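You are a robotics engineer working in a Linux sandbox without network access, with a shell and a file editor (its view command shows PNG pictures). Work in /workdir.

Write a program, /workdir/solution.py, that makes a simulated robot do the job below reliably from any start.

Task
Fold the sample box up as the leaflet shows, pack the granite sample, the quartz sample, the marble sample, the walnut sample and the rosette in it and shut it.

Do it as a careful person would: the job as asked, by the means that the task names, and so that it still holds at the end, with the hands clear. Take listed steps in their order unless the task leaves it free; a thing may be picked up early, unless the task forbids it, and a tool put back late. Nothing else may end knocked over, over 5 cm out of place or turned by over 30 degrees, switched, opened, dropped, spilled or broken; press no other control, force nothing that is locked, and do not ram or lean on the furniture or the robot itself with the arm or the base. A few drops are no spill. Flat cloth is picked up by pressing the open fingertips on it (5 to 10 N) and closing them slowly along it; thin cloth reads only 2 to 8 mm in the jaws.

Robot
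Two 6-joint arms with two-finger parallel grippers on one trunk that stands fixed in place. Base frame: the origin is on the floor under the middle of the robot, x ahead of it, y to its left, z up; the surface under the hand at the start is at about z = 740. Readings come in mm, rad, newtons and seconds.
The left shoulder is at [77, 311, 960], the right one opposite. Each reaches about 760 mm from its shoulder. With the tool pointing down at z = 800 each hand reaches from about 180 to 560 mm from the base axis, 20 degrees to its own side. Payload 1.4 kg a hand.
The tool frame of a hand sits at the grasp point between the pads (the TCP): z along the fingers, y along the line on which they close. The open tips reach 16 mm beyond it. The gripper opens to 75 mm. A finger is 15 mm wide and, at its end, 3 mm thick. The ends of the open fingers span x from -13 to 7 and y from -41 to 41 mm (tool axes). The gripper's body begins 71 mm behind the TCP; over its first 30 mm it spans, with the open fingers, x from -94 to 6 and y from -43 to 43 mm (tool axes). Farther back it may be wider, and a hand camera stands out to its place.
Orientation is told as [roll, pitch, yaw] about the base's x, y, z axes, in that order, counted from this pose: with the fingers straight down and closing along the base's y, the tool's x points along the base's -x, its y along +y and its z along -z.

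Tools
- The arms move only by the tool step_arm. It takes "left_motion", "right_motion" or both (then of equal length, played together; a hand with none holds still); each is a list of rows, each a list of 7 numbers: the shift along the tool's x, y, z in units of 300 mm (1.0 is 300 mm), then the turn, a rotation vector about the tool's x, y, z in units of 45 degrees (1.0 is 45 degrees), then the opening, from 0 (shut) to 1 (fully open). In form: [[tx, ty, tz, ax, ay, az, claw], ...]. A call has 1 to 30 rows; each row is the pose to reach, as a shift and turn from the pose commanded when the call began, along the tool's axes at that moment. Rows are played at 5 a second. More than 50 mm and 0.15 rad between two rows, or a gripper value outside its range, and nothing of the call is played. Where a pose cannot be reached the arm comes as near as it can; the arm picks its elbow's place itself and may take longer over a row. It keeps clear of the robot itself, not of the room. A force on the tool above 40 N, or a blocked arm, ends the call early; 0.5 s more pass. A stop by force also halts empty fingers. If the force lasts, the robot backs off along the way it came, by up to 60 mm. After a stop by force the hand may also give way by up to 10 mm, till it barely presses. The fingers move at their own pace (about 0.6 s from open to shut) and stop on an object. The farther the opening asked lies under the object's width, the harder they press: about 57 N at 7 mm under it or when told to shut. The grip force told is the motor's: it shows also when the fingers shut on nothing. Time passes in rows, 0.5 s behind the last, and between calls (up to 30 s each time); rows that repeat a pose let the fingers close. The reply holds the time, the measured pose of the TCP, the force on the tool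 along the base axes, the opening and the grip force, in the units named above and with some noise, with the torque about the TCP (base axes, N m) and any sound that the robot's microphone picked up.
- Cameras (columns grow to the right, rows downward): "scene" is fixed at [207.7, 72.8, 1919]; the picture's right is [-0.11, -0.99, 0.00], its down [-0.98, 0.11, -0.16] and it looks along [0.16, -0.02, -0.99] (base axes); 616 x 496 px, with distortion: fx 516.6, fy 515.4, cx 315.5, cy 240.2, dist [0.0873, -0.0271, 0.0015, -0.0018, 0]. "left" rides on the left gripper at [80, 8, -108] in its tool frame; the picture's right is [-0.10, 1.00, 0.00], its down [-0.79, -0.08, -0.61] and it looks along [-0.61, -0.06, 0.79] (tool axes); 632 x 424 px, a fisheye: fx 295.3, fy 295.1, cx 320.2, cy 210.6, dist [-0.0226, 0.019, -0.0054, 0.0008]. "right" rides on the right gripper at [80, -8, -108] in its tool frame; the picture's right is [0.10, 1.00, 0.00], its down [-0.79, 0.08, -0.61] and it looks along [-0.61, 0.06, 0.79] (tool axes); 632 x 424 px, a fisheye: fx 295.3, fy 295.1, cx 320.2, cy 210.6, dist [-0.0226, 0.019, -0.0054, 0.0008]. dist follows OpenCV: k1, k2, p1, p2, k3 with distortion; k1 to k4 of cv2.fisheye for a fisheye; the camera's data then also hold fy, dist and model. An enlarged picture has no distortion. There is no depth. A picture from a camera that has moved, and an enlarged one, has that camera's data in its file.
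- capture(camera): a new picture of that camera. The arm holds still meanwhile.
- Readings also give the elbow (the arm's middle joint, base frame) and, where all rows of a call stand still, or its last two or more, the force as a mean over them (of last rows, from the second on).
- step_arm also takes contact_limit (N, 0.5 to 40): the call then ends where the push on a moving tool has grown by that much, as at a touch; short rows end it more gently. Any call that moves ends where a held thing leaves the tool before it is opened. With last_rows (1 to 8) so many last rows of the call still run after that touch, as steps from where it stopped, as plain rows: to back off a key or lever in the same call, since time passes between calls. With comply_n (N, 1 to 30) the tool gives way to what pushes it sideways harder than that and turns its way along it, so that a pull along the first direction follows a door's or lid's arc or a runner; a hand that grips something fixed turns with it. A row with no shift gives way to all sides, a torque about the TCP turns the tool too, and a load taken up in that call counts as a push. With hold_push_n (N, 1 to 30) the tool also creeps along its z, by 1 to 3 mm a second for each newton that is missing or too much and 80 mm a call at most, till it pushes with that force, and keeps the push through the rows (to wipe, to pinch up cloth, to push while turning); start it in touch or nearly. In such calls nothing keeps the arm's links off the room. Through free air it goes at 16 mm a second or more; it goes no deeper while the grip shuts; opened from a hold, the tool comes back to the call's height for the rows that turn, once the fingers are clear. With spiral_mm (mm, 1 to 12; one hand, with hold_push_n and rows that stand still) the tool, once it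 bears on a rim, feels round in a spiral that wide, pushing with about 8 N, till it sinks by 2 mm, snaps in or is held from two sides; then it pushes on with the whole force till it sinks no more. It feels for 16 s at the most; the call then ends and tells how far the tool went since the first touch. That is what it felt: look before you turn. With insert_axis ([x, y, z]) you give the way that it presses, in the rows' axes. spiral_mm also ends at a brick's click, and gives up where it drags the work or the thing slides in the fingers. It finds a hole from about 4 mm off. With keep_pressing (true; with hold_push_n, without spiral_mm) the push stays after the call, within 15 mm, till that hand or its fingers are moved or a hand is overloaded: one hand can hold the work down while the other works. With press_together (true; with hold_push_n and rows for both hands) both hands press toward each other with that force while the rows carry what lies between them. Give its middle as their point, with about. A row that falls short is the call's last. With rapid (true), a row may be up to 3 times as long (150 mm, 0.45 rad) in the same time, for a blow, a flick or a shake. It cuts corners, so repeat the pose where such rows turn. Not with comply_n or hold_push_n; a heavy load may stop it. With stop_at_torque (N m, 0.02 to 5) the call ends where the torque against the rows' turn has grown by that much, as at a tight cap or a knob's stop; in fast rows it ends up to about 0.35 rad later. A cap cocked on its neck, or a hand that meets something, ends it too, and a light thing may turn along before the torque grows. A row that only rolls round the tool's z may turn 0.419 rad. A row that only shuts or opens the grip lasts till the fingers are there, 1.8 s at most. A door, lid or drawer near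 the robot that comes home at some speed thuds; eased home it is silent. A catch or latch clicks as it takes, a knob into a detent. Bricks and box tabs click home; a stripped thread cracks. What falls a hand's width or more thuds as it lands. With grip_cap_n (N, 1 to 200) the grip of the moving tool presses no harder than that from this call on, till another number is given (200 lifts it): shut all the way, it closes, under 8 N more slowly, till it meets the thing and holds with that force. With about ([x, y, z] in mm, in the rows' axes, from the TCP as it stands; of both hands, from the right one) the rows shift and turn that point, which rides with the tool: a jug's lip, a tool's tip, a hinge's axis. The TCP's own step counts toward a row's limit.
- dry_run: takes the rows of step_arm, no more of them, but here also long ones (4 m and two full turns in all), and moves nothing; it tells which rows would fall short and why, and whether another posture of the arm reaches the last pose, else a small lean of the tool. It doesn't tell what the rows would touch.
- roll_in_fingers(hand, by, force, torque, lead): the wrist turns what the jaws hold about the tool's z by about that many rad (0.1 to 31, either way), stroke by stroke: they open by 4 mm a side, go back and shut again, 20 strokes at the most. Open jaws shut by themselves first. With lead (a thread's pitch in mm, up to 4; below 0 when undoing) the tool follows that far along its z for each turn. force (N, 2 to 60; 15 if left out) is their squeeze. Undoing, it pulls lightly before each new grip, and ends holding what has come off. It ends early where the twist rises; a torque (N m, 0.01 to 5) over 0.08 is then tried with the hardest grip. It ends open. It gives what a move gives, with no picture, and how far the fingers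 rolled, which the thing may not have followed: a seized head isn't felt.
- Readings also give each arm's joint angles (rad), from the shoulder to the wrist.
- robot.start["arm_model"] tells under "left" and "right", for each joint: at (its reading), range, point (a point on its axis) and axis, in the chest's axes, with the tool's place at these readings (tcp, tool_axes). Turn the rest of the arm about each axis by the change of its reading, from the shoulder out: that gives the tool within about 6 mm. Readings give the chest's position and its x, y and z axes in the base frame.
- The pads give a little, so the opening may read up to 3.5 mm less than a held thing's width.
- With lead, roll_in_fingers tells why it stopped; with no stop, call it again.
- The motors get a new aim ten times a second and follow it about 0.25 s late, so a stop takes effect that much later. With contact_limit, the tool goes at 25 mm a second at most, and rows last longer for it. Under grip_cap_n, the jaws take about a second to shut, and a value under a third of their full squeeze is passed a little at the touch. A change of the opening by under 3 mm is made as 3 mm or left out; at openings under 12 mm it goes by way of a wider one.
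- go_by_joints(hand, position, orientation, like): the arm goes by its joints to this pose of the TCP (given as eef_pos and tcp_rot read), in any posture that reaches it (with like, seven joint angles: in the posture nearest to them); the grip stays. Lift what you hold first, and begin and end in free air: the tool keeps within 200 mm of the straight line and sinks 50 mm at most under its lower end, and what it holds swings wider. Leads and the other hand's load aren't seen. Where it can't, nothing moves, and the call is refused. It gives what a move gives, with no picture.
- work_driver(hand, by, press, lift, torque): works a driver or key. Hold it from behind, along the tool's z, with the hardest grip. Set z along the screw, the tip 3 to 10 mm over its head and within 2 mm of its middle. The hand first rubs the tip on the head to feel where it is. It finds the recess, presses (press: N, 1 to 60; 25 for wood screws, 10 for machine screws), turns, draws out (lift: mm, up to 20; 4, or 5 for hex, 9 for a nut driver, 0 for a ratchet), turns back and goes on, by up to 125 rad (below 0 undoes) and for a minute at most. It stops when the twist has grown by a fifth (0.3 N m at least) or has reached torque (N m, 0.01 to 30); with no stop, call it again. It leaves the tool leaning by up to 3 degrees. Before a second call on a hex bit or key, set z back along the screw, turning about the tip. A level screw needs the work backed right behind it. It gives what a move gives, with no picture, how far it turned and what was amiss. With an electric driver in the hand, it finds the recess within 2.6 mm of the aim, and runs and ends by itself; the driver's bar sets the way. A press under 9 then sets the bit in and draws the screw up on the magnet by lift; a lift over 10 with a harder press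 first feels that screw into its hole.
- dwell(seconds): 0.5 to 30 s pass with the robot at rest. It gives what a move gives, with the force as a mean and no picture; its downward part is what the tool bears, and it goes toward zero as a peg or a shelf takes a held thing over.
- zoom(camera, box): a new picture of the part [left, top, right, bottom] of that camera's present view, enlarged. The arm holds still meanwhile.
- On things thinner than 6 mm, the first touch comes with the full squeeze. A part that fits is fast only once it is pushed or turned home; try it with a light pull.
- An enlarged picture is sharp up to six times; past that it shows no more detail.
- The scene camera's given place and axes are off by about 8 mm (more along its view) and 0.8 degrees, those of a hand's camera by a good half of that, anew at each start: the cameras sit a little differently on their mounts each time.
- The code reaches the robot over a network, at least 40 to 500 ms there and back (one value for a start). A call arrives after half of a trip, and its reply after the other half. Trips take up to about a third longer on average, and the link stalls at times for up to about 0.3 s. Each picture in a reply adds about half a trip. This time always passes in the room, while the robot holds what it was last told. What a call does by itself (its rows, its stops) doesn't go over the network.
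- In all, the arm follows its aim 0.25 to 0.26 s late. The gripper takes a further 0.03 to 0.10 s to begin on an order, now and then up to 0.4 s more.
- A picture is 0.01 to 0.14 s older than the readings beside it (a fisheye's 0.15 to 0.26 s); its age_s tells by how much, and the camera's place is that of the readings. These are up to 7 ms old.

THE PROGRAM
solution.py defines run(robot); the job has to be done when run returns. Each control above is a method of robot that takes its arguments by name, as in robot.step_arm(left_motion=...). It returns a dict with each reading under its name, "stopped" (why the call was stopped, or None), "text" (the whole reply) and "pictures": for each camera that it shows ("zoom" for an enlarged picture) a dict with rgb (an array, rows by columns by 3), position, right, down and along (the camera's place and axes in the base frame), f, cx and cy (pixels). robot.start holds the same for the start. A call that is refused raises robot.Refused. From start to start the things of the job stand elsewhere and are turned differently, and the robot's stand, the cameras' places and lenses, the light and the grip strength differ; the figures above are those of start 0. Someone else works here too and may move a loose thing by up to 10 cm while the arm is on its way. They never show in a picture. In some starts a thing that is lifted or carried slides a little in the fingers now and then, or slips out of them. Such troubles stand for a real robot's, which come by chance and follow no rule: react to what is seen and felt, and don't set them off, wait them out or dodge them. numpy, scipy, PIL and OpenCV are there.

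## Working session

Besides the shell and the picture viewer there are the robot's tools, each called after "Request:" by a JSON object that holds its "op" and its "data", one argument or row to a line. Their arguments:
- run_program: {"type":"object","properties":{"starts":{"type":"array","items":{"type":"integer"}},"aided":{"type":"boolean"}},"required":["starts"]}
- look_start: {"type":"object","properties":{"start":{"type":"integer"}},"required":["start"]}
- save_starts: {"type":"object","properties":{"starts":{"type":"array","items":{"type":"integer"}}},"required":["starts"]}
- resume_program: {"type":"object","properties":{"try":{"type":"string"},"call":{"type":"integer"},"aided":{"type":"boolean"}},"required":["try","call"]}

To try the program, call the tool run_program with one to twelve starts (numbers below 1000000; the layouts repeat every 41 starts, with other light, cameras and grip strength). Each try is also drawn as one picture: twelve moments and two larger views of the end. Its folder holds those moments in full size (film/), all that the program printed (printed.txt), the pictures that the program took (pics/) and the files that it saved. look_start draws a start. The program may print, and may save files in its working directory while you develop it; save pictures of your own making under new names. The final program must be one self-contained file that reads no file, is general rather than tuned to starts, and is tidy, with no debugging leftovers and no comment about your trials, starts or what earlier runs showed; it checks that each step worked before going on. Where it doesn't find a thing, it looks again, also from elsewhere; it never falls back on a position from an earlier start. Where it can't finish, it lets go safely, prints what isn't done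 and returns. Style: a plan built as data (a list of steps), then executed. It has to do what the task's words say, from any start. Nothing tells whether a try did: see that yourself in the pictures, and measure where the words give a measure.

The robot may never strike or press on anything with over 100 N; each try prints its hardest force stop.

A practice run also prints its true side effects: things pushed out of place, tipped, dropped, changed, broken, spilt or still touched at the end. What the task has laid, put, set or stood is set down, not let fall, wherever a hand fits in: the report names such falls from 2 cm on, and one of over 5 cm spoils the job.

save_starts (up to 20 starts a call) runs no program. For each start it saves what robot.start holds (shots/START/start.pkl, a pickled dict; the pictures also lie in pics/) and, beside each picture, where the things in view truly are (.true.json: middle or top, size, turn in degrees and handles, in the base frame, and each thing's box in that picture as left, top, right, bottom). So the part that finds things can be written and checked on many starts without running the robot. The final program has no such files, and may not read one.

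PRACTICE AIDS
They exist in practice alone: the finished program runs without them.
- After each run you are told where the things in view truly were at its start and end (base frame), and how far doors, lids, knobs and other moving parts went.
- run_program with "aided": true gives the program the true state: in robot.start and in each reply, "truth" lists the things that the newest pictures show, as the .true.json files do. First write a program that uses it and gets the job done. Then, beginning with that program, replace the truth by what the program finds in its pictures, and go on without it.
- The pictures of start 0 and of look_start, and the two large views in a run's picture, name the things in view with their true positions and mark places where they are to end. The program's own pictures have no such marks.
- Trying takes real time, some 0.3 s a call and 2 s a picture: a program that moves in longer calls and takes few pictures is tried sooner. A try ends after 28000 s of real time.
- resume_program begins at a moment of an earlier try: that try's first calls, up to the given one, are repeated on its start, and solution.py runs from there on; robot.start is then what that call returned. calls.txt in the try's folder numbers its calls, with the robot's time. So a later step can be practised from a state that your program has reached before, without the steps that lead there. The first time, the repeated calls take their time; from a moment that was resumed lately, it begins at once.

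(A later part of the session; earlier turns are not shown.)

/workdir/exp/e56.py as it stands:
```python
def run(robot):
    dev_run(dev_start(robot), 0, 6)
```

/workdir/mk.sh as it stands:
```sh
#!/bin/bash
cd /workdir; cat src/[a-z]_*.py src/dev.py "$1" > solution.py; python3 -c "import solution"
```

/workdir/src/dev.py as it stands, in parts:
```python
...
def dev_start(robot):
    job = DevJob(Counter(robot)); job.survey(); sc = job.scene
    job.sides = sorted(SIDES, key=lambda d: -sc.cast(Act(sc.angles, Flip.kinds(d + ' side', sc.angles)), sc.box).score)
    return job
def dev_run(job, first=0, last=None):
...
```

```bash
cd /workdir; cat src/j_plan.py src/dev.py; ./mk.sh exp/e56.py
```

```text
# ---------------------------------------------------------------- the plan

class Step:
    """One step of the plan: what does it, its strokes (the main one first), the angles that it is to leave and the least ones."""

    def __init__(self, title, do, kinds, leaves, least, tries=4):
        self.title, self.do, self.kinds, self.leaves, self.least, self.tries = title, do, kinds, leaves, least, tries

    def act(self, angles):
        return Act(angles, *self.kinds(angles))

    def done(self, scene, margin=0):
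        return all(scene.angles[name] >= angle - margin for name, angle in self.least.items())


class PackStep(Step):
    def __init__(self, name):
        super().__init__(f"pack the {name}", Job.pack, lambda angles: [Put.kinds(name)], {}, {}, 12)
        self.sample = name

    def done(self, scene, margin=0):
        return self.sample in scene.packed


class ShutStep(Step):
    def __init__(self):
        super().__init__("shut the lid", Job.shut, lambda angles: [Swing.kinds(angles), Guide.kinds()],
                         {"back wall": 90, "lid": 91, "lid flap": 88}, {}, 5)

    def done(self, scene, margin=0):
        return scene.angles["back wall"] + scene.angles["lid"] > 176 and scene.angles["lid flap"] > 80


def bend_steps(title, name, least):
    return [Step(title, Job.flip, lambda angles: [Flip.kinds(name, angles)], {name: 16}, {name: RAISED}, 7),
            Step(title, Job.crease, lambda angles: [Bend.kinds(name, angles)], {name: 70}, {name: least})]


def flatten_step(name):
    return Step(f"crease the {name} well", Job.crease, lambda angles: [Flatten.kinds(name)], {name: 95}, {name: 88})


def ear_step(name):
    rest = 72 if "back" in name else 63
    return Step(f"fold the {name} in", Job.crease, lambda angles: [Twist.kinds(name, angles), Hold.kinds((-25, 0, 25))], {name: rest}, {name: rest - 5})


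def roll_kinds(angles):
    right, left = (Pinch.kinds(side + " side", angles, (95,), (-50, -25, 0, 25, 50)) for side in SIDES)
    return [Roll.kinds(angles), Hold.kinds((20, 40)), right, left, right + left, Prop.kinds(angles)]


def make_plan(sides):
    plan = []
    for side in sides:
        plan += bend_steps(f"fold the {side} side up", side + " side", 61)
    plan += bend_steps("crease the inner wall", "inner wall", 58)
    for name in (side + " lid wing" for side in sides):
        plan += bend_steps(f"crease the {name}", name, 55) + [flatten_step(name)]
    plan += bend_steps("crease the lid flap", "lid flap", 60)
    plan += [ear_step(f"{side} {end} ear") for end in ("front", "back") for side in sides]
    plan += [Step("lift the back wall", Job.crease, lambda angles: [Heave.kinds(angles), Hold.kinds((-40, -10))],
                  {"back wall": 34}, {"back wall": 29}),
             Step("fold the back wall up", Job.crease, lambda angles: [Shove.kinds(angles), Hold.kinds((-58, -45), 28)],
                  {"back wall": 44}, {"back wall": 40}),
             Step("fold the front wall up", Job.crease, lambda angles: [Raise.kinds(angles), Hold.kinds((10, 35))],
                  {"front wall": 36}, {"front wall": 26}),
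             Step("roll the inner wall in", Job.roll, roll_kinds,
                  {"front wall": 90, "wall top": 85, "inner wall": 95, "right side": 89, "left side": 89, "back wall": 40,
                   "right front ear": 90, "left front ear": 90}, {"front wall": 84, "wall top": 68, "right side": 82, "left side": 82}, 3)]
    return plan + [PackStep(name) for name in SAMPLES] + [ShutStep()]


# ---- development helpers
import pickle, os, time, traceback
np.set_printoptions(precision=1, suppress=True, linewidth=200)
SHORT = {'right side': 'RS', 'left side': 'LS', 'right front ear': 'RFE', 'left front ear': 'LFE', 'right back ear': 'RBE', 'left back ear': 'LBE',
         'front wall': 'FW', 'wall top': 'WT', 'inner wall': 'IW', 'back wall': 'BW', 'lid': 'LID', 'lid flap': 'FLAP', 'right lid wing': 'RW', 'left lid wing': 'LW'}
def log(*a):
    with open('log.txt', 'a') as f: print(*a, file=f)
def truth_line(reply):
    return ' '.join('%s=%.0f' % (SHORT[t['name'][11:]], t['now']) for t in reply.get('truth', []) if t['name'][11:] in SHORT and abs(t['now']) > 1.5)
class Counter:
    def __init__(self, robot, n=0):
        self._r, self.n, self.start, self.Refused, self.last = robot, n, robot.start, robot.Refused, robot.start
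    def __getattr__(self, name):
        def call(**kw):
            try:
                r = getattr(self._r, name)(**kw)
            finally:
                self.n += 1
            self.last = r
            odd = [l for l in r["text"].split("\n") if not l.startswith("stopped") and name in ('step_arm', 'go_by_joints', 'dwell') and not l.startswith(('time_s', 'left_', 'right_', 'chest ')) and 'joints allow a turn' not in l and 'stops so far' not in l]
            if odd or r['stopped']: log('    <%d %s %s %d rows: %s | %s>' % (self.n, name, [k[0] for k in kw if 'motion' in k], len(kw.get('left_motion') or kw.get('right_motion') or ()), str(r["stopped"])[:60], " / ".join(odd)[:70]))
            return r
        return call
class _P(pickle.Pickler):
    def persistent_id(self, o):
        if isinstance(o, Counter): return 'robot'
        if isinstance(o, BoxShape): return 'shape'
        if (isinstance(o, type) or callable(o)) and globals().get(getattr(o, '__name__', '')) is o and getattr(o, '__module__', '') == __name__: return o.__name__
def save_state(job, note='', *things):
    robot = job.body.robot; coming, job.coming = job.coming, []
    for v in job.lenses.values(): v.rgb = np.zeros(v.rgb.shape[:2] + (0,))
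    _P(open('state_%d.pkl' % robot.n, 'wb')).dump((job,) + things); job.coming = coming
    log('[%d t=%.0f cpu=%.0f] %s' % (robot.n, robot.last.get('time_s', -1), time.process_time(), note))
def load_state(robot, run, call):
    robot = Counter(robot, call)
    class U(pickle.Unpickler):
        def persistent_load(self, i): return robot if i == 'robot' else None if i == 'shape' else globals()[i]
    out = U(open('/workdir/runs/%s/state_%d.pkl' % (run, call), 'rb')).load(); out[0].shape = BoxShape(out[0].scene)
    return out if len(out) > 1 else out[0]
def true_box(truth):
    T = {t['name']: t for t in truth}
    if 'sample box' not in T: return None
    return on_table(*T['sample box']['centre'][:2], T['sample box']['yaw'])
class DevJob(Job):
    fix, detail = None, False
    def look(self, hand):
        s = super().look(hand); r = self.body.robot.last; self.truth = r.get('truth', []); self.shot = self.body.robot.n; sc = self.scene
        _P(open('look_%03d.pkl' % self.shot, 'wb')).dump(dict(picture={k: v for k, v in r['pictures'][hand].items() if k != 'rgb'}, hand=hand, truth=self.truth, scene=sc, doubt=self.doubt, fix=self.fix))
        return s
    def off(self):
        B = true_box(self.truth)
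        if B is None or self.fix is None: return ''
        d = (self.fix @ B).inv() @ self.scene.box
        return 'err %.0f,%.0f/%.1f' % (*d.p[:2], d.yaw())
    def survey(self):
        super().survey(); B = true_box(self.body.robot.start.get('truth') or self.truth); sc = self.scene
        self.fix = B and sc.box @ B.inv()
        log('survey box', sc.box.p, '%.0f' % sc.box.yaw(), 'fix', B and sc.box.p - B.p, 'leaflet', sc.leaflet.p, '%.0f' % sc.leaflet.yaw(), 'table', *sc.corners, [a.offset for a in self.arms.values()])
    def hunt(self, sights=()):
        super().hunt(sights); log('  #%d hunt' % self.shot, *['%s %s' % (n[:3], state_of(p)[:3].round()) for n, p in self.scene.samples.items()])
    def inspect(self, hand, expected=(), alone=True):
        try:
            out = super().inspect(hand, expected, alone)
        except Trouble:
            log('  #%d LOST' % self.shot, truth_line(self.body.robot.last)); raise
        T = {t['name'][11:]: t['now'] for t in self.truth if 'now' in t}; A = self.scene.angles
        log('  #%d inspect x%d box %s %s' % (self.shot, len(out), state_of(self.scene.box)[:3].round(), self.off()),
            *['%s=%.0f%s' % (SHORT[n], A[n], '(%.0f%s)' % (T[n], '!' * (abs(T[n] - A[n]) > 5)) if n in T else '') for n in JOINTED if n in expected or abs(T.get(n, A[n]) - A[n]) > 5 or (not T and abs(A[n]) > 1)])
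        return out
    def glance(self, sight):
        box = self.scene.box; ok = super().glance(sight); d = box.inv() @ self.scene.box
        log('  #%d glance %s %s moved %.0f,%.0f/%.1f %s' % (self.shot, sight.arm.name[0], 'ok' if ok else 'FAILED', *d.p[:2], d.yaw(), self.off()))
        return ok
    def spot(self, sights, name, place, *a):
        out = super().spot(sights, name, place, *a); T = {t['name']: t for t in self.truth}
        log('  #%d spot %s' % (self.shot, name[:3]), out and (out.p - place.p)[:2], out and name in T and self.fix and 'err %s' % (out.p - self.fix @ vec(*T[name]['centre']))[:2], T.get(name, {}).get('centre'))
        return out
    def grip_as_seen(self, sight, name, put):
        before = put.grip; super().grip_as_seen(sight, name, put); log('  held', name[:3], 'w %.1f' % sight.arm.width, put.grip.p - before.p, np.degrees(log_rot(put.grip.R @ before.R.T)))
    def carry(self, hand, pick, boxes):
        log('  carry', hand[0], pick, state_of(boxes[0])[:3].round(), '->', state_of(boxes[-1])[:3].round()); return super().carry(hand, pick, boxes)
    def slide(self, name, *a):
        out = super().slide(name, *a); log('  slide', name, a, out); return out
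    def begin(self, step):
        hand, strokes = super().begin(step)
        log('  begin', hand[0], *['%s(%s)' % (type(s).__name__, ','.join('%s=%.0f' % (k[:4], v) for k, v in vars(s).items() if isinstance(v, (int, float)) and k not in ('cost', 'lead'))) for s in strokes[:2]])
        return hand, strokes
    def play(self, hand, way, box=None, cap=200):
        stop = super().play(hand, way, box, cap); a, F = self.arms[hand], self.scene.box
        with open('moves.txt', 'a') as f:
            print(self.body.robot.n, hand[0], 'tip', F.inv() @ (a.pose @ TIP), 'goal', F.inv() @ (a.goal @ TIP), 'F', F.R.T @ a.force, 'w %.1f/%.0f g %.0f' % (a.width, a.gap, a.grip), stop or '', file=f)
        if self.detail: self.note(hand)
        return stop
    def note(self, hand, text='', w=230):
        r = self.body.robot.zoom(camera=hand, box=[320 - w, 424 - w * 1.34 - 60, 320 + w, 424 - 60]); log('    #%d %s %s: %s' % (self.body.robot.n, hand[0], text, truth_line(r)))
def dev_start(robot):
    job = DevJob(Counter(robot)); job.survey(); sc = job.scene
    job.sides = sorted(SIDES, key=lambda d: -sc.cast(Act(sc.angles, Flip.kinds(d + ' side', sc.angles)), sc.box).score)
    return job
def dev_run(job, first=0, last=None):
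    plan = make_plan(job.sides)
    try:
        for i, step in list(enumerate(plan))[first:last]:
            job.coming = plan[i + 1:]
            for k in range(step.tries):
                if step.done(job.scene): break
                save_state(job, 'step %d %s%s' % (i, step.title, ' (try %d)' % (k + 1) if k else ''))
                step.do(job, step)
            if not step.done(job.scene, 6): raise Trouble('failed')
        job.park(); save_state(job, 'end'); print('finished')
    except Exception as e:
        save_state(job, 'ABORT step %d %s: %r' % (i, step.title, e)); log(traceback.format_exc()[-900:] if not isinstance(e, Trouble) else ''); print('abort', i, step.title, repr(e)[:80])
```

Request:
{"op": "run_program", "data": {
  "starts": [39,43,49,59,60,61],
  "aided": true
}}

```text
start 39: the program ran to its end; ended at 113 s after 73 calls; force stops 0; side effects: none; picture: runs/099_start39/film.png
truly, at the start (base frame, mm): sample box middle [420.0, -113.0, 741.0], turned -165.0 degrees; granite sample middle [377.0, 186.0, 750.0], turned 70.0 degrees; sample box inside top [420.0, -114.0, 743.0], turned -165.0 degrees; quartz sample middle [477.0, 130.0, 750.0], turned -102.0 degrees; marble sample middle [259.0, 308.0, 750.0], turned 135.0 degrees; walnut sample middle [607.0, 226.0, 749.0], turned -94.0 degrees; rosette middle [506.0, 245.0, 750.0], turned -142.0 degrees; sample box right front ear middle [275.0, -39.0, 741.0], turned to -0.0 degrees (shut 90.0, open 0.0); sample box inner wall middle [378.0, 47.0, 741.0], turned to -0.0 degrees (shut 90.0, open 0.0); sample box right side middle [301.0, -143.0, 741.0], turned to 0.0 degrees (shut 90.0, open 0.0); sample box front wall middle [393.0, -9.0, 741.0], turned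 to -0.0 degrees (shut 90.0, open 0.0); sample box wall top middle [386.0, 19.0, 741.0], turned to -0.0 degrees (shut 90.0, open 0.0); sample box left front ear middle [511.0, 22.0, 741.0], turned to -0.0 degrees (shut 90.0, open 0.0); sample box right back ear middle [328.0, -246.0, 741.0], turned to 0.0 degrees (shut 90.0, open 0.0); sample box back wall middle [447.0, -216.0, 741.0], turned to -0.0 degrees (shut 90.0, open 0.0); sample box left side middle [538.0, -82.0, 741.0], turned to 0.0 degrees (shut 90.0, open 0.0)
truly, at the end (base frame, mm): sample box middle [418.0, -113.0, 742.0], turned -165.0 degrees; granite sample middle [377.0, 186.0, 750.0], turned 70.0 degrees; sample box inside top [419.0, -115.0, 743.0], turned -165.0 degrees; quartz sample middle [477.0, 130.0, 750.0], turned -102.0 degrees; marble sample middle [259.0, 308.0, 750.0], turned 135.0 degrees; walnut sample middle [607.0, 226.0, 749.0], turned -94.0 degrees; rosette middle [506.0, 245.0, 750.0], turned -142.0 degrees; sample box right side middle [300.0, -144.0, 744.0], turned to 6.4 degrees (shut 90.0, open 0.0); sample box right front ear middle [273.0, -40.0, 744.0], turned to 0.0 degrees (shut 90.0, open 0.0); sample box right back ear middle [327.0, -247.0, 744.0], turned to 0.0 degrees (shut 90.0, open 0.0); sample box front wall middle [391.0, -9.0, 742.0], turned to 0.0 degrees (shut 90.0, open 0.0); sample box back wall middle [445.0, -217.0, 742.0], turned to -0.0 degrees (shut 90.0, open 0.0); sample box wall top middle [384.0, 19.0, 742.0], turned to -0.0 degrees (shut 90.0, open 0.0); sample box inner wall middle [377.0, 46.0, 742.0], turned to -0.0 degrees (shut 90.0, open 0.0); sample box left side middle [536.0, -82.0, 742.0], turned to -0.0 degrees (shut 90.0,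 open 0.0); sample box right lid wing middle [364.0, -347.0, 742.0], turned to 0.0 degrees (shut 90.0, open 0.0)
truly, parts that move: sample box right front ear turns from 90 (shut) to 0 (open) degrees: -0 at the start, -0 to -0 on the way, 0 at the end; sample box inner wall turns from 90 (shut) to 0 (open) degrees: -0 at the start, -0 to -0 on the way, -0 at the end; sample box right side turns from 90 (shut) to 0 (open) degrees: 0 at the start, 0 to 18.1 on the way, 6.4 at the end; sample box front wall turns from 90 (shut) to 0 (open) degrees: -0 at the start, -0 to -0 on the way, 0 at the end; sample box wall top turns from 90 (shut) to 0 (open) degrees: -0 at the start, -0 to -0 on the way, -0 at the end; sample box left front ear turns from 90 (shut) to 0 (open) degrees: -0 at the start, -0 to -0 on the way, -0 at the end; sample box right back ear turns from 90 (shut) to 0 (open) degrees: 0 at the start, 0 to 0 on the way, 0 at the end; sample box back wall turns from 90 (shut) to 0 (open) degrees: -0 at the start, -0 to -0 on the way, -0 at the end
abort 0 fold the right side up TypeError("can't multiply sequence by non-int of type 'numpy.bool'")

start 43: the program ran to its end; ended at 111 s after 73 calls; force stops 0; side effects: none; picture: runs/099_start43/film.png
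truly, at the start (base frame, mm): sample box middle [510.0, -197.0, 741.0], turned 176.0 degrees; granite sample middle [393.0, 96.0, 750.0], turned -98.0 degrees; sample box inside top [509.0, -199.0, 743.0], turned 176.0 degrees; quartz sample middle [525.0, 65.0, 750.0], turned 88.0 degrees; marble sample middle [514.0, 279.0, 750.0], turned -26.0 degrees; walnut sample middle [402.0, 227.0, 749.0], turned 169.0 degrees; rosette middle [464.0, 150.0, 750.0], turned 1.0 degrees; sample box right front ear middle [395.0, -82.0, 741.0], turned to -0.0 degrees (shut 90.0, open 0.0); sample box right side middle [388.0, -189.0, 741.0], turned to 0.0 degrees (shut 90.0, open 0.0); sample box right back ear middle [381.0, -296.0, 741.0], turned to 0.0 degrees (shut 90.0, open 0.0); sample box front wall middle [517.0, -90.0, 741.0], turned to -0.0 degrees (shut 90.0, open 0.0); sample box wall top middle [518.0, -61.0, 741.0], turned to -0.0 degrees (shut 90.0, open 0.0); sample box inner wall middle [520.0, -33.0, 741.0], turned to -0.0 degrees (shut 90.0, open 0.0); sample box back wall middle [503.0, -304.0, 741.0], turned to -0.0 degrees (shut 90.0, open 0.0); sample box right lid wing middle [384.0, -402.0, 741.0], turned to 0.0 degrees (shut 90.0, open 0.0); sample box left front ear middle [638.0, -98.0, 741.0], turned to -0.0 degrees (shut 90.0, open 0.0)
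truly, at the end (base frame, mm): sample box middle [506.0, -197.0, 742.0], turned 177.0 degrees; granite sample middle [393.0, 96.0, 750.0], turned -98.0 degrees; sample box inside top [506.0, -198.0, 743.0], turned 177.0 degrees; quartz sample middle [525.0, 65.0, 750.0], turned 88.0 degrees; marble sample middle [514.0, 279.0, 750.0], turned -26.0 degrees; walnut sample middle [402.0, 227.0, 749.0], turned 169.0 degrees; rosette middle [464.0, 150.0, 750.0], turned 1.0 degrees; sample box right front ear middle [391.0, -82.0, 746.0], turned to 0.0 degrees (shut 90.0, open 0.0); sample box front wall middle [513.0, -90.0, 742.0], turned to 0.0 degrees (shut 90.0, open 0.0); sample box wall top middle [514.0, -61.0, 742.0], turned to -0.0 degrees (shut 90.0, open 0.0); sample box inner wall middle [516.0, -32.0, 742.0], turned to -0.0 degrees (shut 90.0, open 0.0); sample box right side middle [385.0, -189.0, 746.0], turned to 9.8 degrees (shut 90.0, open 0.0); sample box left front ear middle [634.0, -97.0, 742.0], turned to 0.0 degrees (shut 90.0, open 0.0); sample box right back ear middle [379.0, -296.0, 746.0], turned to 0.0 degrees (shut 90.0, open 0.0); sample box left side middle [628.0, -204.0, 742.0], turned to -0.0 degrees (shut 90.0, open 0.0); sample box back wall middle [500.0, -304.0, 742.0], turned to -0.0 degrees (shut 90.0, open 0.0)
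truly, parts that move: sample box right front ear turns from 90 (shut) to 0 (open) degrees: -0 at the start, -0 to -0 on the way, 0 at the end; sample box right side turns from 90 (shut) to 0 (open) degrees: 0 at the start, 0 to 34.3 on the way, 9.8 at the end; sample box right back ear turns from 90 (shut) to 0 (open) degrees: 0 at the start, 0 to 0 on the way, 0 at the end; sample box front wall turns from 90 (shut) to 0 (open) degrees: -0 at the start, -0 to -0 on the way, 0 at the end; sample box wall top turns from 90 (shut) to 0 (open) degrees: -0 at the start, -0 to -0 on the way, -0 at the end; sample box inner wall turns from 90 (shut) to 0 (open) degrees: -0 at the start, -0 to -0 on the way, -0 at the end; sample box back wall turns from 90 (shut) to 0 (open) degrees: -0 at the start, -0 to -0 on the way, -0 at the end; sample box right lid wing turns from 90 (shut) to 0 (open) degrees: 0 at the start, 0 to 0 on the way, 0 at the end
abort 0 fold the right side up TypeError("can't multiply sequence by non-int of type 'numpy.bool'")

start 49: the program ran to its end; ended at 143 s after 79 calls; force stops 0; side effects: none; picture: runs/099_start49/film.png
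truly, at the start (base frame, mm): sample box middle [458.0, -267.0, 741.0], turned 34.0 degrees; granite sample middle [680.0, 74.0, 750.0], turned -76.0 degrees; sample box inside top [457.0, -265.0, 743.0], turned 34.0 degrees; quartz sample middle [584.0, 332.0, 750.0], turned -178.0 degrees; marble sample middle [521.0, 247.0, 750.0], turned -135.0 degrees; walnut sample middle [548.0, 152.0, 749.0], turned 41.0 degrees; rosette middle [664.0, 215.0, 750.0], turned 138.0 degrees; sample box lid middle [342.0, -92.0, 741.0], turned to -0.0 degrees (shut 90.0, open 0.0); sample box lid flap middle [288.0, -11.0, 741.0], turned to 0.0 degrees (shut 90.0, open 0.0); sample box left lid wing middle [247.0, -151.0, 741.0], turned to 0.0 degrees (shut 90.0, open 0.0); sample box back wall middle [398.0, -177.0, 741.0], turned to -0.0 degrees (shut 90.0, open 0.0); sample box right lid wing middle [433.0, -28.0, 741.0], turned to 0.0 degrees (shut 90.0, open 0.0); sample box left back ear middle [297.0, -245.0, 741.0], turned to 0.0 degrees (shut 90.0, open 0.0); sample box right back ear middle [500.0, -110.0, 741.0], turned to 0.0 degrees (shut 90.0, open 0.0); sample box left side middle [356.0, -334.0, 741.0], turned to 0.0 degrees (shut 90.0, open 0.0); sample box right side middle [559.0, -199.0, 741.0], turned to -0.0 degrees (shut 90.0, open 0.0)
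truly, at the end (base frame, mm): sample box middle [457.0, -268.0, 741.0], turned 33.0 degrees; granite sample middle [680.0, 74.0, 750.0], turned -76.0 degrees; sample box inside top [456.0, -266.0, 743.0], turned 33.0 degrees; quartz sample middle [584.0, 332.0, 750.0], turned -178.0 degrees; marble sample middle [521.0, 247.0, 750.0], turned -135.0 degrees; walnut sample middle [548.0, 152.0, 749.0], turned 41.0 degrees; rosette middle [664.0, 215.0, 750.0], turned 138.0 degrees; sample box left side middle [355.0, -335.0, 747.0], turned to 11.7 degrees (shut 90.0, open 0.0); sample box left back ear middle [297.0, -246.0, 747.0], turned to 0.0 degrees (shut 90.0, open 0.0); sample box left front ear middle [415.0, -424.0, 747.0], turned to 0.0 degrees (shut 90.0, open 0.0); sample box back wall middle [398.0, -178.0, 742.0], turned to 0.0 degrees (shut 90.0, open 0.0); sample box front wall middle [516.0, -357.0, 742.0], turned to 0.0 degrees (shut 90.0, open 0.0); sample box wall top middle [532.0, -381.0, 742.0], turned to -0.0 degrees (shut 90.0, open 0.0); sample box inner wall middle [547.0, -405.0, 742.0], turned to -0.0 degrees (shut 90.0, open 0.0); sample box left lid wing middle [246.0, -152.0, 742.0], turned to -0.0 degrees (shut 90.0, open 0.0); sample box right side middle [559.0, -200.0, 741.0], turned to -0.0 degrees (shut 90.0, open 0.0)
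truly, parts that move: sample box lid turns from 90 (shut) to 0 (open) degrees: -0 at the start, -0 to -0 on the way, -0 at the end; sample box lid flap turns from 90 (shut) to 0 (open) degrees: 0 at the start, 0 to 0 on the way, 0 at the end; sample box left lid wing turns from 90 (shut) to 0 (open) degrees: 0 at the start, 0 to 0 on the way, -0 at the end; sample box back wall turns from 90 (shut) to 0 (open) degrees: -0 at the start, -0 to -0 on the way, 0 at the end; sample box right lid wing turns from 90 (shut) to 0 (open) degrees: 0 at the start, 0 to 0 on the way, 0 at the end; sample box left back ear turns from 90 (shut) to 0 (open) degrees: 0 at the start, 0 to 0 on the way, 0 at the end; sample box right back ear turns from 90 (shut) to 0 (open) degrees: 0 at the start, 0 to 0 on the way, 0 at the end; sample box left side turns from 90 (shut) to 0 (open) degrees: 0 at the start, 0 to 33.3 on the way, 11.7 at the end
abort 0 fold the left side up TypeError("can't multiply sequence by non-int of type 'numpy.bool'")

start 59: the program ran to its end; ended at 116 s after 73 calls; force stops 0; side effects: none; picture: runs/099_start59/film.png
truly, at the start (base frame, mm): sample box middle [499.0, -53.0, 742.0], turned 179.0 degrees; granite sample middle [313.0, 83.0, 750.0], turned -51.0 degrees; sample box inside top [499.0, -54.0, 743.0], turned 179.0 degrees; quartz sample middle [679.0, 190.0, 750.0], turned 63.0 degrees; marble sample middle [461.0, 176.0, 750.0], turned 135.0 degrees; walnut sample middle [347.0, 202.0, 749.0], turned 5.0 degrees; rosette middle [499.0, 283.0, 750.0], turned -90.0 degrees; sample box right side middle [376.0, -50.0, 742.0], turned to -0.0 degrees (shut 90.0, open 0.0); sample box right front ear middle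 [379.0, 58.0, 742.0], turned to -0.0 degrees (shut 90.0, open 0.0); sample box right back ear middle [374.0, -156.0, 742.0], turned to 0.0 degrees (shut 90.0, open 0.0); sample box inner wall middle [503.0, 112.0, 741.0], turned to 0.0 degrees (shut 90.0, open 0.0); sample box wall top middle [502.0, 83.0, 742.0], turned to 0.0 degrees (shut 90.0, open 0.0); sample box front wall middle [501.0, 55.0, 742.0], turned to -0.0 degrees (shut 90.0, open 0.0); sample box right lid wing middle [382.0, -262.0, 741.0], turned to 0.0 degrees (shut 90.0, open 0.0); sample box back wall middle [496.0, -160.0, 742.0], turned to -0.0 degrees (shut 90.0, open 0.0); sample box lid middle [493.0, -262.0, 741.0], turned to 0.0 degrees (shut 90.0, open 0.0)
truly, at the end (base frame, mm): sample box middle [497.0, -53.0, 742.0], turned 179.0 degrees; granite sample middle [313.0, 83.0, 750.0], turned -51.0 degrees; sample box inside top [497.0, -54.0, 743.0], turned 179.0 degrees; quartz sample middle [679.0, 190.0, 750.0], turned 63.0 degrees; marble sample middle [461.0, 176.0, 750.0], turned 135.0 degrees; walnut sample middle [347.0, 202.0, 749.0], turned 5.0 degrees; rosette middle [499.0, 283.0, 750.0], turned -90.0 degrees; sample box right side middle [375.0, -50.0, 746.0], turned to 9.2 degrees (shut 90.0, open 0.0); sample box right back ear middle [372.0, -156.0, 746.0], turned to 0.0 degrees (shut 90.0, open 0.0); sample box right front ear middle [378.0, 58.0, 746.0], turned to 0.0 degrees (shut 90.0, open 0.0); sample box back wall middle [494.0, -160.0, 742.0], turned to -0.0 degrees (shut 90.0, open 0.0); sample box front wall middle [499.0, 55.0, 742.0], turned to 0.0 degrees (shut 90.0, open 0.0); sample box wall top middle [500.0, 84.0, 742.0], turned to -0.0 degrees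 (shut 90.0, open 0.0); sample box inner wall middle [501.0, 112.0, 742.0], turned to -0.0 degrees (shut 90.0, open 0.0); sample box right lid wing middle [380.0, -262.0, 742.0], turned to 0.0 degrees (shut 90.0, open 0.0); sample box left side middle [619.0, -56.0, 742.0], turned to 0.0 degrees (shut 90.0, open 0.0)
truly, parts that move: sample box right side turns from 90 (shut) to 0 (open) degrees: -0 at the start, -0 to 34 on the way, 9.2 at the end; sample box right front ear turns from 90 (shut) to 0 (open) degrees: -0 at the start, -0 to -0 on the way, 0 at the end; sample box right back ear turns from 90 (shut) to 0 (open) degrees: 0 at the start, 0 to 0 on the way, 0 at the end; sample box inner wall turns from 90 (shut) to 0 (open) degrees: 0 at the start, 0 to 0 on the way, -0 at the end; sample box wall top turns from 90 (shut) to 0 (open) degrees: 0 at the start, 0 to 0 on the way, -0 at the end; sample box front wall turns from 90 (shut) to 0 (open) degrees: -0 at the start, -0 to -0 on the way, 0 at the end; sample box right lid wing turns from 90 (shut) to 0 (open) degrees: 0 at the start, 0 to 0 on the way, 0 at the end; sample box back wall turns from 90 (shut) to 0 (open) degrees: -0 at the start, -0 to -0 on the way, -0 at the end
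abort 0 fold the right side up TypeError("can't multiply sequence by non-int of type 'numpy.bool'")

start 60: the program ran to its end; ended at 132 s after 75 calls; force stops 1, the hardest at 40 N; side effects: none; picture: runs/099_start60/film.png
truly, at the start (base frame, mm): sample box middle [347.0, -330.0, 741.0], turned 153.0 degrees; granite sample middle [423.0, 189.0, 750.0], turned -116.0 degrees; sample box inside top [346.0, -332.0, 743.0], turned 153.0 degrees; quartz sample middle [366.0, -33.0, 750.0], turned -141.0 degrees; marble sample middle [363.0, 86.0, 750.0], turned 58.0 degrees; walnut sample middle [243.0, 105.0, 749.0], turned 69.0 degrees; rosette middle [211.0, -1.0, 750.0], turned -175.0 degrees; sample box front wall middle [396.0, -235.0, 741.0], turned to -0.0 degrees (shut 90.0, open 0.0); sample box right side middle [238.0, -274.0, 741.0], turned to 0.0 degrees (shut 90.0, open 0.0); sample box wall top middle [409.0, -209.0, 741.0], turned to -0.0 degrees (shut 90.0, open 0.0); sample box back wall middle [298.0, -425.0, 741.0], turned to -0.0 degrees (shut 90.0, open 0.0); sample box left side middle [455.0, -386.0, 741.0], turned to 0.0 degrees (shut 90.0, open 0.0); sample box right front ear middle [287.0, -179.0, 741.0], turned to -0.0 degrees (shut 90.0, open 0.0); sample box inner wall middle [422.0, -184.0, 741.0], turned to -0.0 degrees (shut 90.0, open 0.0); sample box right back ear middle [189.0, -369.0, 741.0], turned to 0.0 degrees (shut 90.0, open 0.0); sample box left front ear middle [504.0, -290.0, 741.0], turned to -0.0 degrees (shut 90.0, open 0.0)
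truly, at the end (base frame, mm): sample box middle [339.0, -326.0, 742.0], turned 153.0 degrees; sample box inside top [338.0, -328.0, 743.0], turned 153.0 degrees; quartz sample middle [366.0, -33.0, 750.0], turned -141.0 degrees; marble sample middle [363.0, 86.0, 750.0], turned 58.0 degrees; walnut sample middle [243.0, 105.0, 749.0], turned 69.0 degrees; rosette middle [211.0, -1.0, 750.0], turned -175.0 degrees; sample box right front ear middle [280.0, -175.0, 742.0], turned to 0.0 degrees (shut 90.0, open 0.0); sample box front wall middle [388.0, -231.0, 742.0], turned to 0.1 degrees (shut 90.0, open 0.0); sample box wall top middle [401.0, -205.0, 742.0], turned to -0.0 degrees (shut 90.0, open 0.0); sample box inner wall middle [414.0, -180.0, 742.0], turned to -0.0 degrees (shut 90.0, open 0.0); sample box right side middle [230.0, -270.0, 742.0], turned to 0.0 degrees (shut 90.0, open 0.0); sample box left front ear middle [497.0, -286.0, 743.0], turned to 0.0 degrees (shut 90.0, open 0.0); sample box right back ear middle [182.0, -365.0, 742.0], turned to 0.0 degrees (shut 90.0, open 0.0); sample box left side middle [448.0, -382.0, 743.0], turned to 2.6 degrees (shut 90.0, open 0.0); sample box back wall middle [290.0, -422.0, 741.0], turned to -0.0 degrees (shut 90.0, open 0.0); sample box left back ear middle [399.0, -477.0, 743.0], turned to 0.0 degrees (shut 90.0, open 0.0)
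truly, parts that move: sample box front wall turns from 90 (shut) to 0 (open) degrees: -0 at the start, -0 to 0.1 on the way, 0.1 at the end; sample box right side turns from 90 (shut) to 0 (open) degrees: 0 at the start, 0 to 0 on the way, 0 at the end; sample box wall top turns from 90 (shut) to 0 (open) degrees: -0 at the start, -0 to -0 on the way, -0 at the end; sample box back wall turns from 90 (shut) to 0 (open) degrees: -0 at the start, -0 to -0 on the way, -0 at the end; sample box left side turns from 90 (shut) to 0 (open) degrees: 0 at the start, 0 to 18.9 on the way, 2.6 at the end; sample box right front ear turns from 90 (shut) to 0 (open) degrees: -0 at the start, -0 to -0 on the way, 0 at the end; sample box inner wall turns from 90 (shut) to 0 (open) degrees: -0 at the start, -0 to -0 on the way, -0 at the end; sample box right back ear turns from 90 (shut) to 0 (open) degrees: 0 at the start, 0 to 0 on the way, 0 at the end
abort 0 fold the left side up TypeError("can't multiply sequence by non-int of type 'numpy.bool'")

start 61: the program ran to its end; ended at 114 s after 73 calls; force stops 0; side effects: none; picture: runs/099_start61/film.png
truly, at the start (base frame, mm): sample box middle [286.0, -107.0, 741.0], turned 172.0 degrees; granite sample middle [475.0, 129.0, 750.0], turned -13.0 degrees; sample box inside top [286.0, -109.0, 743.0], turned 172.0 degrees; quartz sample middle [295.0, 166.0, 750.0], turned -98.0 degrees; marble sample middle [356.0, 245.0, 750.0], turned -117.0 degrees; walnut sample middle [204.0, 168.0, 749.0], turned 145.0 degrees; rosette middle [237.0, 291.0, 750.0], turned -150.0 degrees; sample box front wall middle [301.0, -1.0, 741.0], turned to -0.0 degrees (shut 90.0, open 0.0); sample box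 wall top middle [305.0, 27.0, 741.0], turned to -0.0 degrees (shut 90.0, open 0.0); sample box inner wall middle [309.0, 56.0, 741.0], turned to -0.0 degrees (shut 90.0, open 0.0); sample box right front ear middle [180.0, 16.0, 741.0], turned to -0.0 degrees (shut 90.0, open 0.0); sample box right side middle [165.0, -91.0, 741.0], turned to 0.0 degrees (shut 90.0, open 0.0); sample box left front ear middle [422.0, -17.0, 741.0], turned to -0.0 degrees (shut 90.0, open 0.0); sample box left side middle [407.0, -124.0, 741.0], turned to 0.0 degrees (shut 90.0, open 0.0); sample box back wall middle [272.0, -214.0, 741.0], turned to -0.0 degrees (shut 90.0, open 0.0); sample box right back ear middle [151.0, -197.0, 741.0], turned to 0.0 degrees (shut 90.0, open 0.0)
truly, at the end (base frame, mm): sample box middle [286.0, -107.0, 742.0], turned 172.0 degrees; granite sample middle [475.0, 129.0, 750.0], turned -13.0 degrees; sample box inside top [286.0, -109.0, 743.0], turned 172.0 degrees; quartz sample middle [295.0, 166.0, 750.0], turned -98.0 degrees; marble sample middle [356.0, 245.0, 750.0], turned -117.0 degrees; walnut sample middle [204.0, 168.0, 749.0], turned 145.0 degrees; rosette middle [237.0, 291.0, 750.0], turned -150.0 degrees; sample box left side middle [407.0, -124.0, 744.0], turned to 5.5 degrees (shut 90.0, open 0.0); sample box left front ear middle [422.0, -17.0, 744.0], turned to 0.0 degrees (shut 90.0, open 0.0); sample box left back ear middle [393.0, -229.0, 744.0], turned to 0.0 degrees (shut 90.0, open 0.0); sample box front wall middle [301.0, -1.0, 742.0], turned to 0.0 degrees (shut 90.0, open 0.0); sample box wall top middle [305.0, 28.0, 742.0], turned to -0.0 degrees (shut 90.0, open 0.0); sample box back wall middle [272.0, -213.0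, 742.0], turned to 0.0 degrees (shut 90.0, open 0.0); sample box inner wall middle [309.0, 56.0, 742.0], turned to -0.0 degrees (shut 90.0, open 0.0); sample box left lid wing middle [368.0, -333.0, 742.0], turned to 0.0 degrees (shut 90.0, open 0.0); sample box right side middle [165.0, -91.0, 742.0], turned to 0.0 degrees (shut 90.0, open 0.0)
truly, parts that move: sample box front wall turns from 90 (shut) to 0 (open) degrees: -0 at the start, -0 to -0 on the way, 0 at the end; sample box wall top turns from 90 (shut) to 0 (open) degrees: -0 at the start, -0 to -0 on the way, -0 at the end; sample box inner wall turns from 90 (shut) to 0 (open) degrees: -0 at the start, -0 to -0 on the way, -0 at the end; sample box right front ear turns from 90 (shut) to 0 (open) degrees: -0 at the start, -0 to -0 on the way, -0 at the end; sample box right side turns from 90 (shut) to 0 (open) degrees: 0 at the start, 0 to 0 on the way, 0 at the end; sample box left front ear turns from 90 (shut) to 0 (open) degrees: -0 at the start, -0 to -0 on the way, 0 at the end; sample box left side turns from 90 (shut) to 0 (open) degrees: 0 at the start, 0 to 18.8 on the way, 5.5 at the end; sample box back wall turns from 90 (shut) to 0 (open) degrees: -0 at the start, -0 to -0 on the way, 0 at the end
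abort 0 fold the left side up TypeError("can't multiply sequence by non-int of type 'numpy.bool'")
```

```bash
cd /workdir; sed -i "s/'!' \* (abs(T\[n\] - A\[n\]) > 5)/'!' * int(abs(T[n] - A[n]) > 5)/" src/dev.py; for s in 39 43 49 59 60 61; do echo == $s; grep -v '^  File\|^Traceback\|^    [a-z*^~]\|^TypeErr' runs/099_start$s/log.txt | cut -c1-260; cat runs/099_start$s/moves.txt | cut -c1-150; done
```

```text
== 39
  #63 hunt qua [473. 134. -11.] wal [604. 232.  87.] mar [253. 310. -45.] gra [373. 189. -21.] ros [500. 251.  38.]
survey box [ 417.5 -108.9  740. ] -165 fix [-2.5  4.1  0. ] leaflet [ 622. -172.  740.] 4 table [ 195. -670.] [885. 525.] [array([ 0.5, -0.1,  0. ,  1.4, -0.9,  0.6]), array([-0.2, -0.4,  0.1, -0.2, -1.5, -0.6])]
[63 t=-1 cpu=20] step 0 fold the right side up
  #65 glance r ok moved -1,-2/0.1 err -1,-2/0.1
  begin r Flip(side=-1,tilt=0,span=52)
[73 t=-1 cpu=21] ABORT step 0 fold the right side up: TypeError("can't multiply sequence by non-int of type 'numpy.bool'")
                                                         ~~~~^~~~~~~~~~~~~~~~~~~~~~~~

66 r tip [129.7   0.6  -1.1] goal [123.1  -0.    0.3] F [-0.3 -0.6 21.5] w 58.9/59 g 0 
67 r tip [128.    0.6  -1.1] goal [123.1  -0.    0.3] F [ 0.2  0.1 21.2] w 51.8/0 g 14 
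68 r tip [123.    0.4   7.6] goal [120.5  -0.   10.1] F [ 1.3 -0.5 23.1] w 51.2/0 g 14 
69 r tip [113.5   0.5   8.2] goal [117.2  -0.   18.1] F [ 1.  -1.2 19.7] w 31.0/0 g 0 
70 r tip [122.8   1.1  71.1] goal [122.3  -0.   71.2] F [ 0.3 -0.2 -2.7] w 65.2/65 g 0 
== 43
  #63 hunt qua [531.  65.  -1.] mar [520. 278. -28.] gra [397.  93. -10.] ros [470. 148.   0.] wal [408. 225. -11.]
survey box [ 513. -200.  740.] 176 fix [ 3. -3.  0.] leaflet [ 730. -104.  740.] -7 table [ 300. -820.] [990. 365.] [array([-0.3,  0. , -0.9, -0.6, -1. , -2. ]), array([-0.3, -0.2, -0.6, -0. ,  0.1, -2. ])]
[63 t=-1 cpu=20] step 0 fold the right side up
  #65 glance r ok moved 0,0/-0.0 err 0,0/-0.0
  begin r Flip(side=-1,tilt=-15,span=52)
[73 t=-1 cpu=21] ABORT step 0 fold the right side up: TypeError("can't multiply sequence by non-int of type 'numpy.bool'")
                                                         ~~~~^~~~~~~~~~~~~~~~~~~~~~~~

66 r tip [131.7  -2.1  -0.4] goal [123.2  -5.8   1.9] F [-0.3  0.8 23.9] w 58.9/59 g 0 
67 r tip [129.6  -2.    0.3] goal [123.1  -5.8   1.9] F [ 1.5  1.  23.8] w 49.4/0 g 14 
68 r tip [125.9  -1.7   8. ] goal [121.4  -5.8  11.3] F [ 2.8  1.4 23.5] w 48.9/0 g 14 
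69 r tip [121.7  -3.2  14.4] goal [117.7  -5.8  18.9] F [ 4.1 -0.1 22.3] w 46.4/0 g 15 
70 r tip [122.9  -6.3  72.2] goal [122.9  -5.8  71.9] F [-6.6 -0.6 -2.2] w 62.4/62 g 0 
== 49
  #69 hunt wal [539. 159.  42.] mar [512. 255. -45.] qua [573. 340.   2.] ros [655. 222. -42.] gra [669.  84.  14.]
survey box [ 454.6 -262.2  740. ] 34 fix [-3.4  4.8  0. ] leaflet [ 758. -184.  740.] -4 table [ 295. -760.] [980. 425.] [array([ 1.4,  0.1, -0.1,  2.7,  0.2, -1. ]), array([ 0.4, -0.2, -0.2,  0.8, -0.8, -0.8])]
[69 t=-1 cpu=20] step 0 fold the left side up
  #71 glance r ok moved -2,-1/-0.1 err -2,-1/-0.1
  begin r Flip(side=-1,tilt=0,span=52)
[79 t=-1 cpu=21] ABORT step 0 fold the left side up: TypeError("can't multiply sequence by non-int of type 'numpy.bool'")
                                                         ~~~~^~~~~~~~~~~~~~~~~~~~~~~~

72 r tip [-128.5    6.1   -0.5] goal [-123.1    0.     0.3] F [ 0.6 -0.7 16.6] w 59.2/59 g 0 
73 r tip [-125.9    5.4   -0.4] goal [-123.2    0.1    0.3] F [ 1.3 -0.4 16.7] w 47.5/0 g 15 
74 r tip [-123.3    6.5    6.4] goal [-122.8    0.     9.6] F [-0.4  0.  16.6] w 47.1/0 g 16 
75 r tip [-118.7    6.3   13. ] goal [-119.7    0.    17. ] F [-2.9  0.2 17.4] w 46.4/0 g 16 
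76 r tip [-124.4    2.4   76.3] goal [-124.8    0.    70.1] F [ 3.5 -2.3 -2. ] w 60.4/60 g 0 
== 59
  #63 hunt qua [678. 204. -26.] wal [339. 208.   6.] gra [309.  90.  40.] mar [455. 185.  46.] ros [491. 294.   1.]
survey box [497.5 -42.6 740. ] 179 fix [-1.5 10.4  0. ] leaflet [ 698. -172.  740.] 5 table [ 250. -710.] [930. 485.] [array([ 1.7, -0.4,  0.6,  1.9,  1.3,  2.6]), array([ 0.2, -0.3, -0.2, -0.4, -1.9,  1.2])]
[63 t=-1 cpu=21] step 0 fold the right side up
  #65 glance r ok moved 0,-2/0.1 err 0,-2/0.1
  begin r Flip(side=-1,tilt=-15,span=52)
[73 t=-1 cpu=24] ABORT step 0 fold the right side up: TypeError("can't multiply sequence by non-int of type 'numpy.bool'")
                                                         ~~~~^~~~~~~~~~~~~~~~~~~~~~~~

66 r tip [130.9  43.8  -1. ] goal [123.2  39.2   1.9] F [-1.2  0.5 22.4] w 59.3/59 g 0 
67 r tip [131.7  42.2  -0.7] goal [123.2  39.2   1.9] F [ 1.3  1.7 22.4] w 49.0/0 g 13 
68 r tip [127.7  42.2   7.8] goal [121.6  39.2  11.3] F [ 3.8  0.3 23.8] w 48.3/0 g 15 
69 r tip [120.9  42.8  13.9] goal [118.   39.2  18.8] F [ 2.7  1.2 23.1] w 47.5/0 g 11 
70 r tip [122.8  37.9  73.6] goal [123.1  39.2  71.8] F [-2.1 -1.  -2.4] w 62.3/62 g 0 
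== 60
  #63 hunt ros [220.  -4.   4.] qua [375. -35.  38.] mar [372.  87. -33.] wal [253. 106.  69.] gra [433. 190. -27.]
survey box [ 351.6 -332.8  740. ] 152 fix [ 4.6 -2.8  0. ] leaflet [ 598. -144.  740.] -7 table [ 155. -870.] [835. 310.] [array([-0.7,  0.2, -0.5, -2.3, -0.2,  1.2]), array([-0.9, -0.4, -0.1, -1.2, -0.8, -0. ])]
[63 t=-1 cpu=20] step 0 fold the left side up
  #65 glance r ok moved 1,2/-0.2 err 1,2/-0.2
  begin r Flip(side=1,tilt=0,span=52)
    <69 step_arm ['r'] 4 rows: stopped in row 2 (right hand): the force on the tool passed  | >
[75 t=-1 cpu=21] ABORT step 0 fold the left side up: TypeError("can't multiply sequence by non-int of type 'numpy.bool'")
                                                         ~~~~^~~~~~~~~~~~~~~~~~~~~~~~

66 r tip [-122.1    1.9   -2.1] goal [-123.2   -0.     0.3] F [ 0.4  0.2 21.1] w 58.6/59 g 0 
67 r tip [-121.1    1.4   -1.7] goal [-123.2   -0.     0.3] F [ 0.  -0.1 21.7] w 53.5/0 g 15 
68 r tip [-116.8    0.5    5.7] goal [-119.7   -0.    10.3] F [-1.9  0.1 18.3] w 51.9/0 g 11 
69 r tip [-122.4   -2.9    9.9] goal [-122.4   -2.9    9.9] F [-0.4 -0.2 -0.6] w 46.8/0 g 0 stopped in row 2 (right hand): the force on the tool passe
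70 r tip [-121.4    4.    58.3] goal [-125.5   -0.    61.8] F [ 1.6  0.5 -2.2] w 66.1/66 g 0 
== 61
  #63 hunt qua [291. 168.  -8.] ros [235. 288.  28.] gra [472. 127. -12.] mar [358. 245. -28.] wal [201. 169. -35.]
survey box [ 282.3 -107.9  740. ] 172 fix [-3.7 -0.9  0. ] leaflet [ 562. -148.  740.] 13 table [ 145. -725.] [835. 475.] [array([ 0.1,  0.4, -0.5,  1.2, -0.7, -0.8]), array([ 0.2, -0.2, -0.1,  1. ,  0.6, -2. ])]
[63 t=-1 cpu=19] step 0 fold the left side up
  #65 glance r ok moved 1,1/-0.0 err 1,1/-0.0
  begin r Flip(side=-1,tilt=0,span=52)
[73 t=-1 cpu=21] ABORT step 0 fold the left side up: TypeError("can't multiply sequence by non-int of type 'numpy.bool'")
                                                         ~~~~^~~~~~~~~~~~~~~~~~~~~~~~

66 r tip [-120.5   -1.    -2.2] goal [-123.1    0.     0.3] F [ 0.6  0.2 21.4] w 58.8/59 g 0 
67 r tip [-120.4   -1.1   -2.2] goal [-123.     0.1    0.3] F [ 1.7  0.5 21.2] w 53.7/0 g 11 
68 r tip [-117.6   -1.9    7. ] goal [-119.5    0.    10.3] F [-2.8 -3.1 20.6] w 52.9/0 g 14 
69 r tip [-110.6   -0.7   10. ] goal [-116.1    0.    18.6] F [-1.  -3.3 14.9] w 37.1/0 g 0 
70 r tip [-121.8    1.6   72.2] goal [-121.2    0.    71.7] F [ 0.7  0.5 -3.7] w 66.8/67 g 0 
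```

```bash
cd /workdir; sed -n 1,135p src/e_strokes.py
```

```text
# ----------------------------------------------------------------- strokes
# A stroke gives the waypoints of one hand in the frame of the box.

def upright(camera, lean=0.0, toward=0.0):
    """Tool axes with the fingers down and the camera toward azimuth `camera`; the top then leans toward `toward`."""
    return rz(toward) @ ry(lean) @ rz(camera - toward) @ np.diag([1.0, -1.0, -1.0])


def across(lean, side, tilt):
    """Tool axes for fingers that close across a crease. The top leans outward by `lean` and toward the camera,
    which is on `side`, by `tilt`."""
    return ry(lean) @ rx(-tilt * side) @ upright(90 * side)


def tool(at, R, point=TIP):
    """The pose that has `point` of the tool at `at`."""
    return Pose(at - R @ point, R)


def rim(width, angle, strip=0.0):
    """The lower edge of a panel's free rim in its crease's frame; a strip behind the crease turns half as far."""
    return vec(0, 0, CARD / 2) + ry(-angle) @ vec(width, 0, -CARD / 2) + (ry(-angle / 2) - np.eye(3)) @ vec(strip, 0, 0)


class Stroke:
    hands = HANDS
    touches = ()      # the panels that it is meant to touch
    moves = {}        # the angles to which it takes panels
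    beside = [slice(None)]    # the keys that it is at during each stroke of the other hand
    cost = 0.0        # how much less it is liked than the plainest of its kind
    farthest = 900.0  # how far from the shoulder the arm is firm enough for it

    def keys(self):
        """The waypoints by which its room is judged; the first is where it begins."""
        raise NotImplementedError


class Flip(Stroke):
    """Starts a panel off the table: one fingertip pins the card behind the crease, the other grips the rim and
    the hand rolls over."""

    ROLL, PIN, SQUEEZE = 34.0, 24.0, 17
    farthest = 475.0

    def __init__(self, name, angles, along, side, tilt):
        self.frame, self.side, self.tilt = PANELS[name].frame(along), side, tilt
        self.pin = vec(-2.5 if name == "inner wall" else -4, 0, CARD)
        self.span = rim(PANELS[name].width, max(angles[name], 0))[0] + 1
        self.touches, self.cost = (name,), abs(tilt) / 2 + abs(along) / 30

    @classmethod
    def kinds(cls, name, angles):
        return [cls(name, angles, a, s, t) for a in PANELS[name].grips for s in (1, -1) for t in (-15, 0, 15)]

    def at(self, roll, wider=0.0, shift=(0, 0, 0), pin=0.0, lift=0.0, **how):
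        gap = self.span + wider
        inner, outer = vec(6 * np.sign(self.tilt), -self.side * (gap / 2 + 3), 16), vec(0, self.side * gap / 2, 16)
        pose = tool(self.pin + shift, across(3 - roll, self.side, self.tilt), inner)
        lift = lift * (ry(-roll) @ UP)
        return To(pose, gap if wider else None, [(-pin * UP - lift, inner), (lift, outer)], **how).placed(self.frame)

    def land(self):
        return [self.at(0, 7, (-2, 0, 8)), self.at(0, 7, (-2, 0, -1), speed=50), self.at(0, 7, (-2, 0, -1), self.PIN - 3, -7, speed=100)]

    def gripped(self, width):
        """Takes in where the fingers found the rim; tells whether they did."""
        off = self.span - 1 - width
        self.pin[0] += np.clip(off, -6, 6)
        self.span -= np.clip(off, -6, 6)
        return abs(off) < 9

    def roll(self, start, end):
        return [self.at(a, pin=self.PIN, lift=6 * min(a / 24, 1)) for a in np.linspace(start, end, 3)[1:]]

    def leave(self, roll=ROLL):
        return [self.at(roll, 12, pin=8, rows=2), self.at(roll, 12, (0, 0, 2)), self.at(roll, 12, (0, 0, 50))]

    def keys(self):
        return [self.at(0, 7, (-2, 0, 65)), self.land()[-1], self.at(self.ROLL, 1, pin=self.PIN, lift=6), self.leave()[-1]]


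class Bend(Stroke):
    """Forks the rim of a raised panel, pinches it and bends it well over, so that it springs back about upright."""

    def __init__(self, name, angles, along, side, tilt, lean, top):
        panel, self.top = PANELS[name], top
        self.frame, self.width, self.side, self.tilt = panel.frame(along), panel.width, side, tilt
        self.rest, self.strip = max(angles[name], 13), 6.9 * (name == "inner wall")
        self.lean = min(lean, 90 - self.rest)
        self.depth = min((rim(self.width, self.rest)[2] - 3 * sin(self.lean) - 0.5) / cos(self.lean) - 6 * abs(sin(tilt)), 24)
        self.touches = (name, *(n for n in PANELS if PANELS[n].parent == name))
        self.cost = abs(tilt) / 3 + abs(along) / 30 + abs(lean - 15) / 2 + (124 - top) * 0.6

    @classmethod
    def kinds(cls, name, angles):
        return [cls(name, angles, a, s, t, lean, top) for a in PANELS[name].grips for s in (1, -1) for t in (-15, 0, 15)
                for lean, top in ((15, 124), (8, 124), (15, 100))]

    def gap(self, angle):
        slant = max(90 - self.lean - angle, 0)
        return (self.depth * sin(slant) + CARD) / cos(slant)

    def at(self, angle, wider=0.0, shift=(0, 0, 0), press=0.0, **how):
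        gap = min(self.gap(angle) + max(wider, 0), OPEN)
        place = rim(self.width, angle, self.strip * (angle > self.rest)) + shift
        pose = tool(place, across(min(self.lean, 90 - angle), self.side, self.tilt), vec(0, self.side * gap / 2, 16 - self.depth))
        return To(pose, gap + min(wider, 0), [(-press * UP, TIP)], **how).placed(self.frame)

    def fork(self):
        return [self.at(self.rest, 12, (8, 0, 30)), self.at(self.rest, 12, (5, 0, 0), speed=80), self.at(self.rest, rows=2)]

    def bend(self):
        return ([self.at(a, -2) for a in np.linspace(self.rest, 90 - self.lean, 9)[1:]] + [self.at(90 - self.lean, -3)]
                + [self.at(a, -3, press=4) for a in np.linspace(90 - self.lean, self.top, 8)[1:]] + [To(rows=2)])

    def leave(self):
        return [self.at(a, -3) for a in (self.top - 18, 85, 75)] + [self.at(75, 24, (8, 0, 0), rows=2), self.at(75, 24, (10, 0, 50))]

    def keys(self):
        return [self.at(self.rest, 12, (8, 0, 60)), self.fork()[1], self.at(90, -3), self.at(self.top, -3, press=4), self.leave()[-1]]


class Flatten(Stroke):
    """One fingertip pins the lid; the other finger closes on a standing wing or flap and lays it down, so that it
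    springs back past upright."""

    LEAN, PIN, WIDE, NARROW = 22.0, 55.0, 72.0, 22.0

    def __init__(self, name, along, side, tilt):
        self.frame, self.side, self.tilt = PANELS[name].frame(along), side, tilt
        self.touches, self.cost = (name,), abs(tilt) / 3 + abs(along) / 30

    @classmethod
```

```bash
cd /workdir; cat > exp/e57.py <<'E'
def run(robot):
    dev_run(dev_start(robot), 0, 28)
E
./mk.sh exp/e57.py
```

```text
(no output)
```

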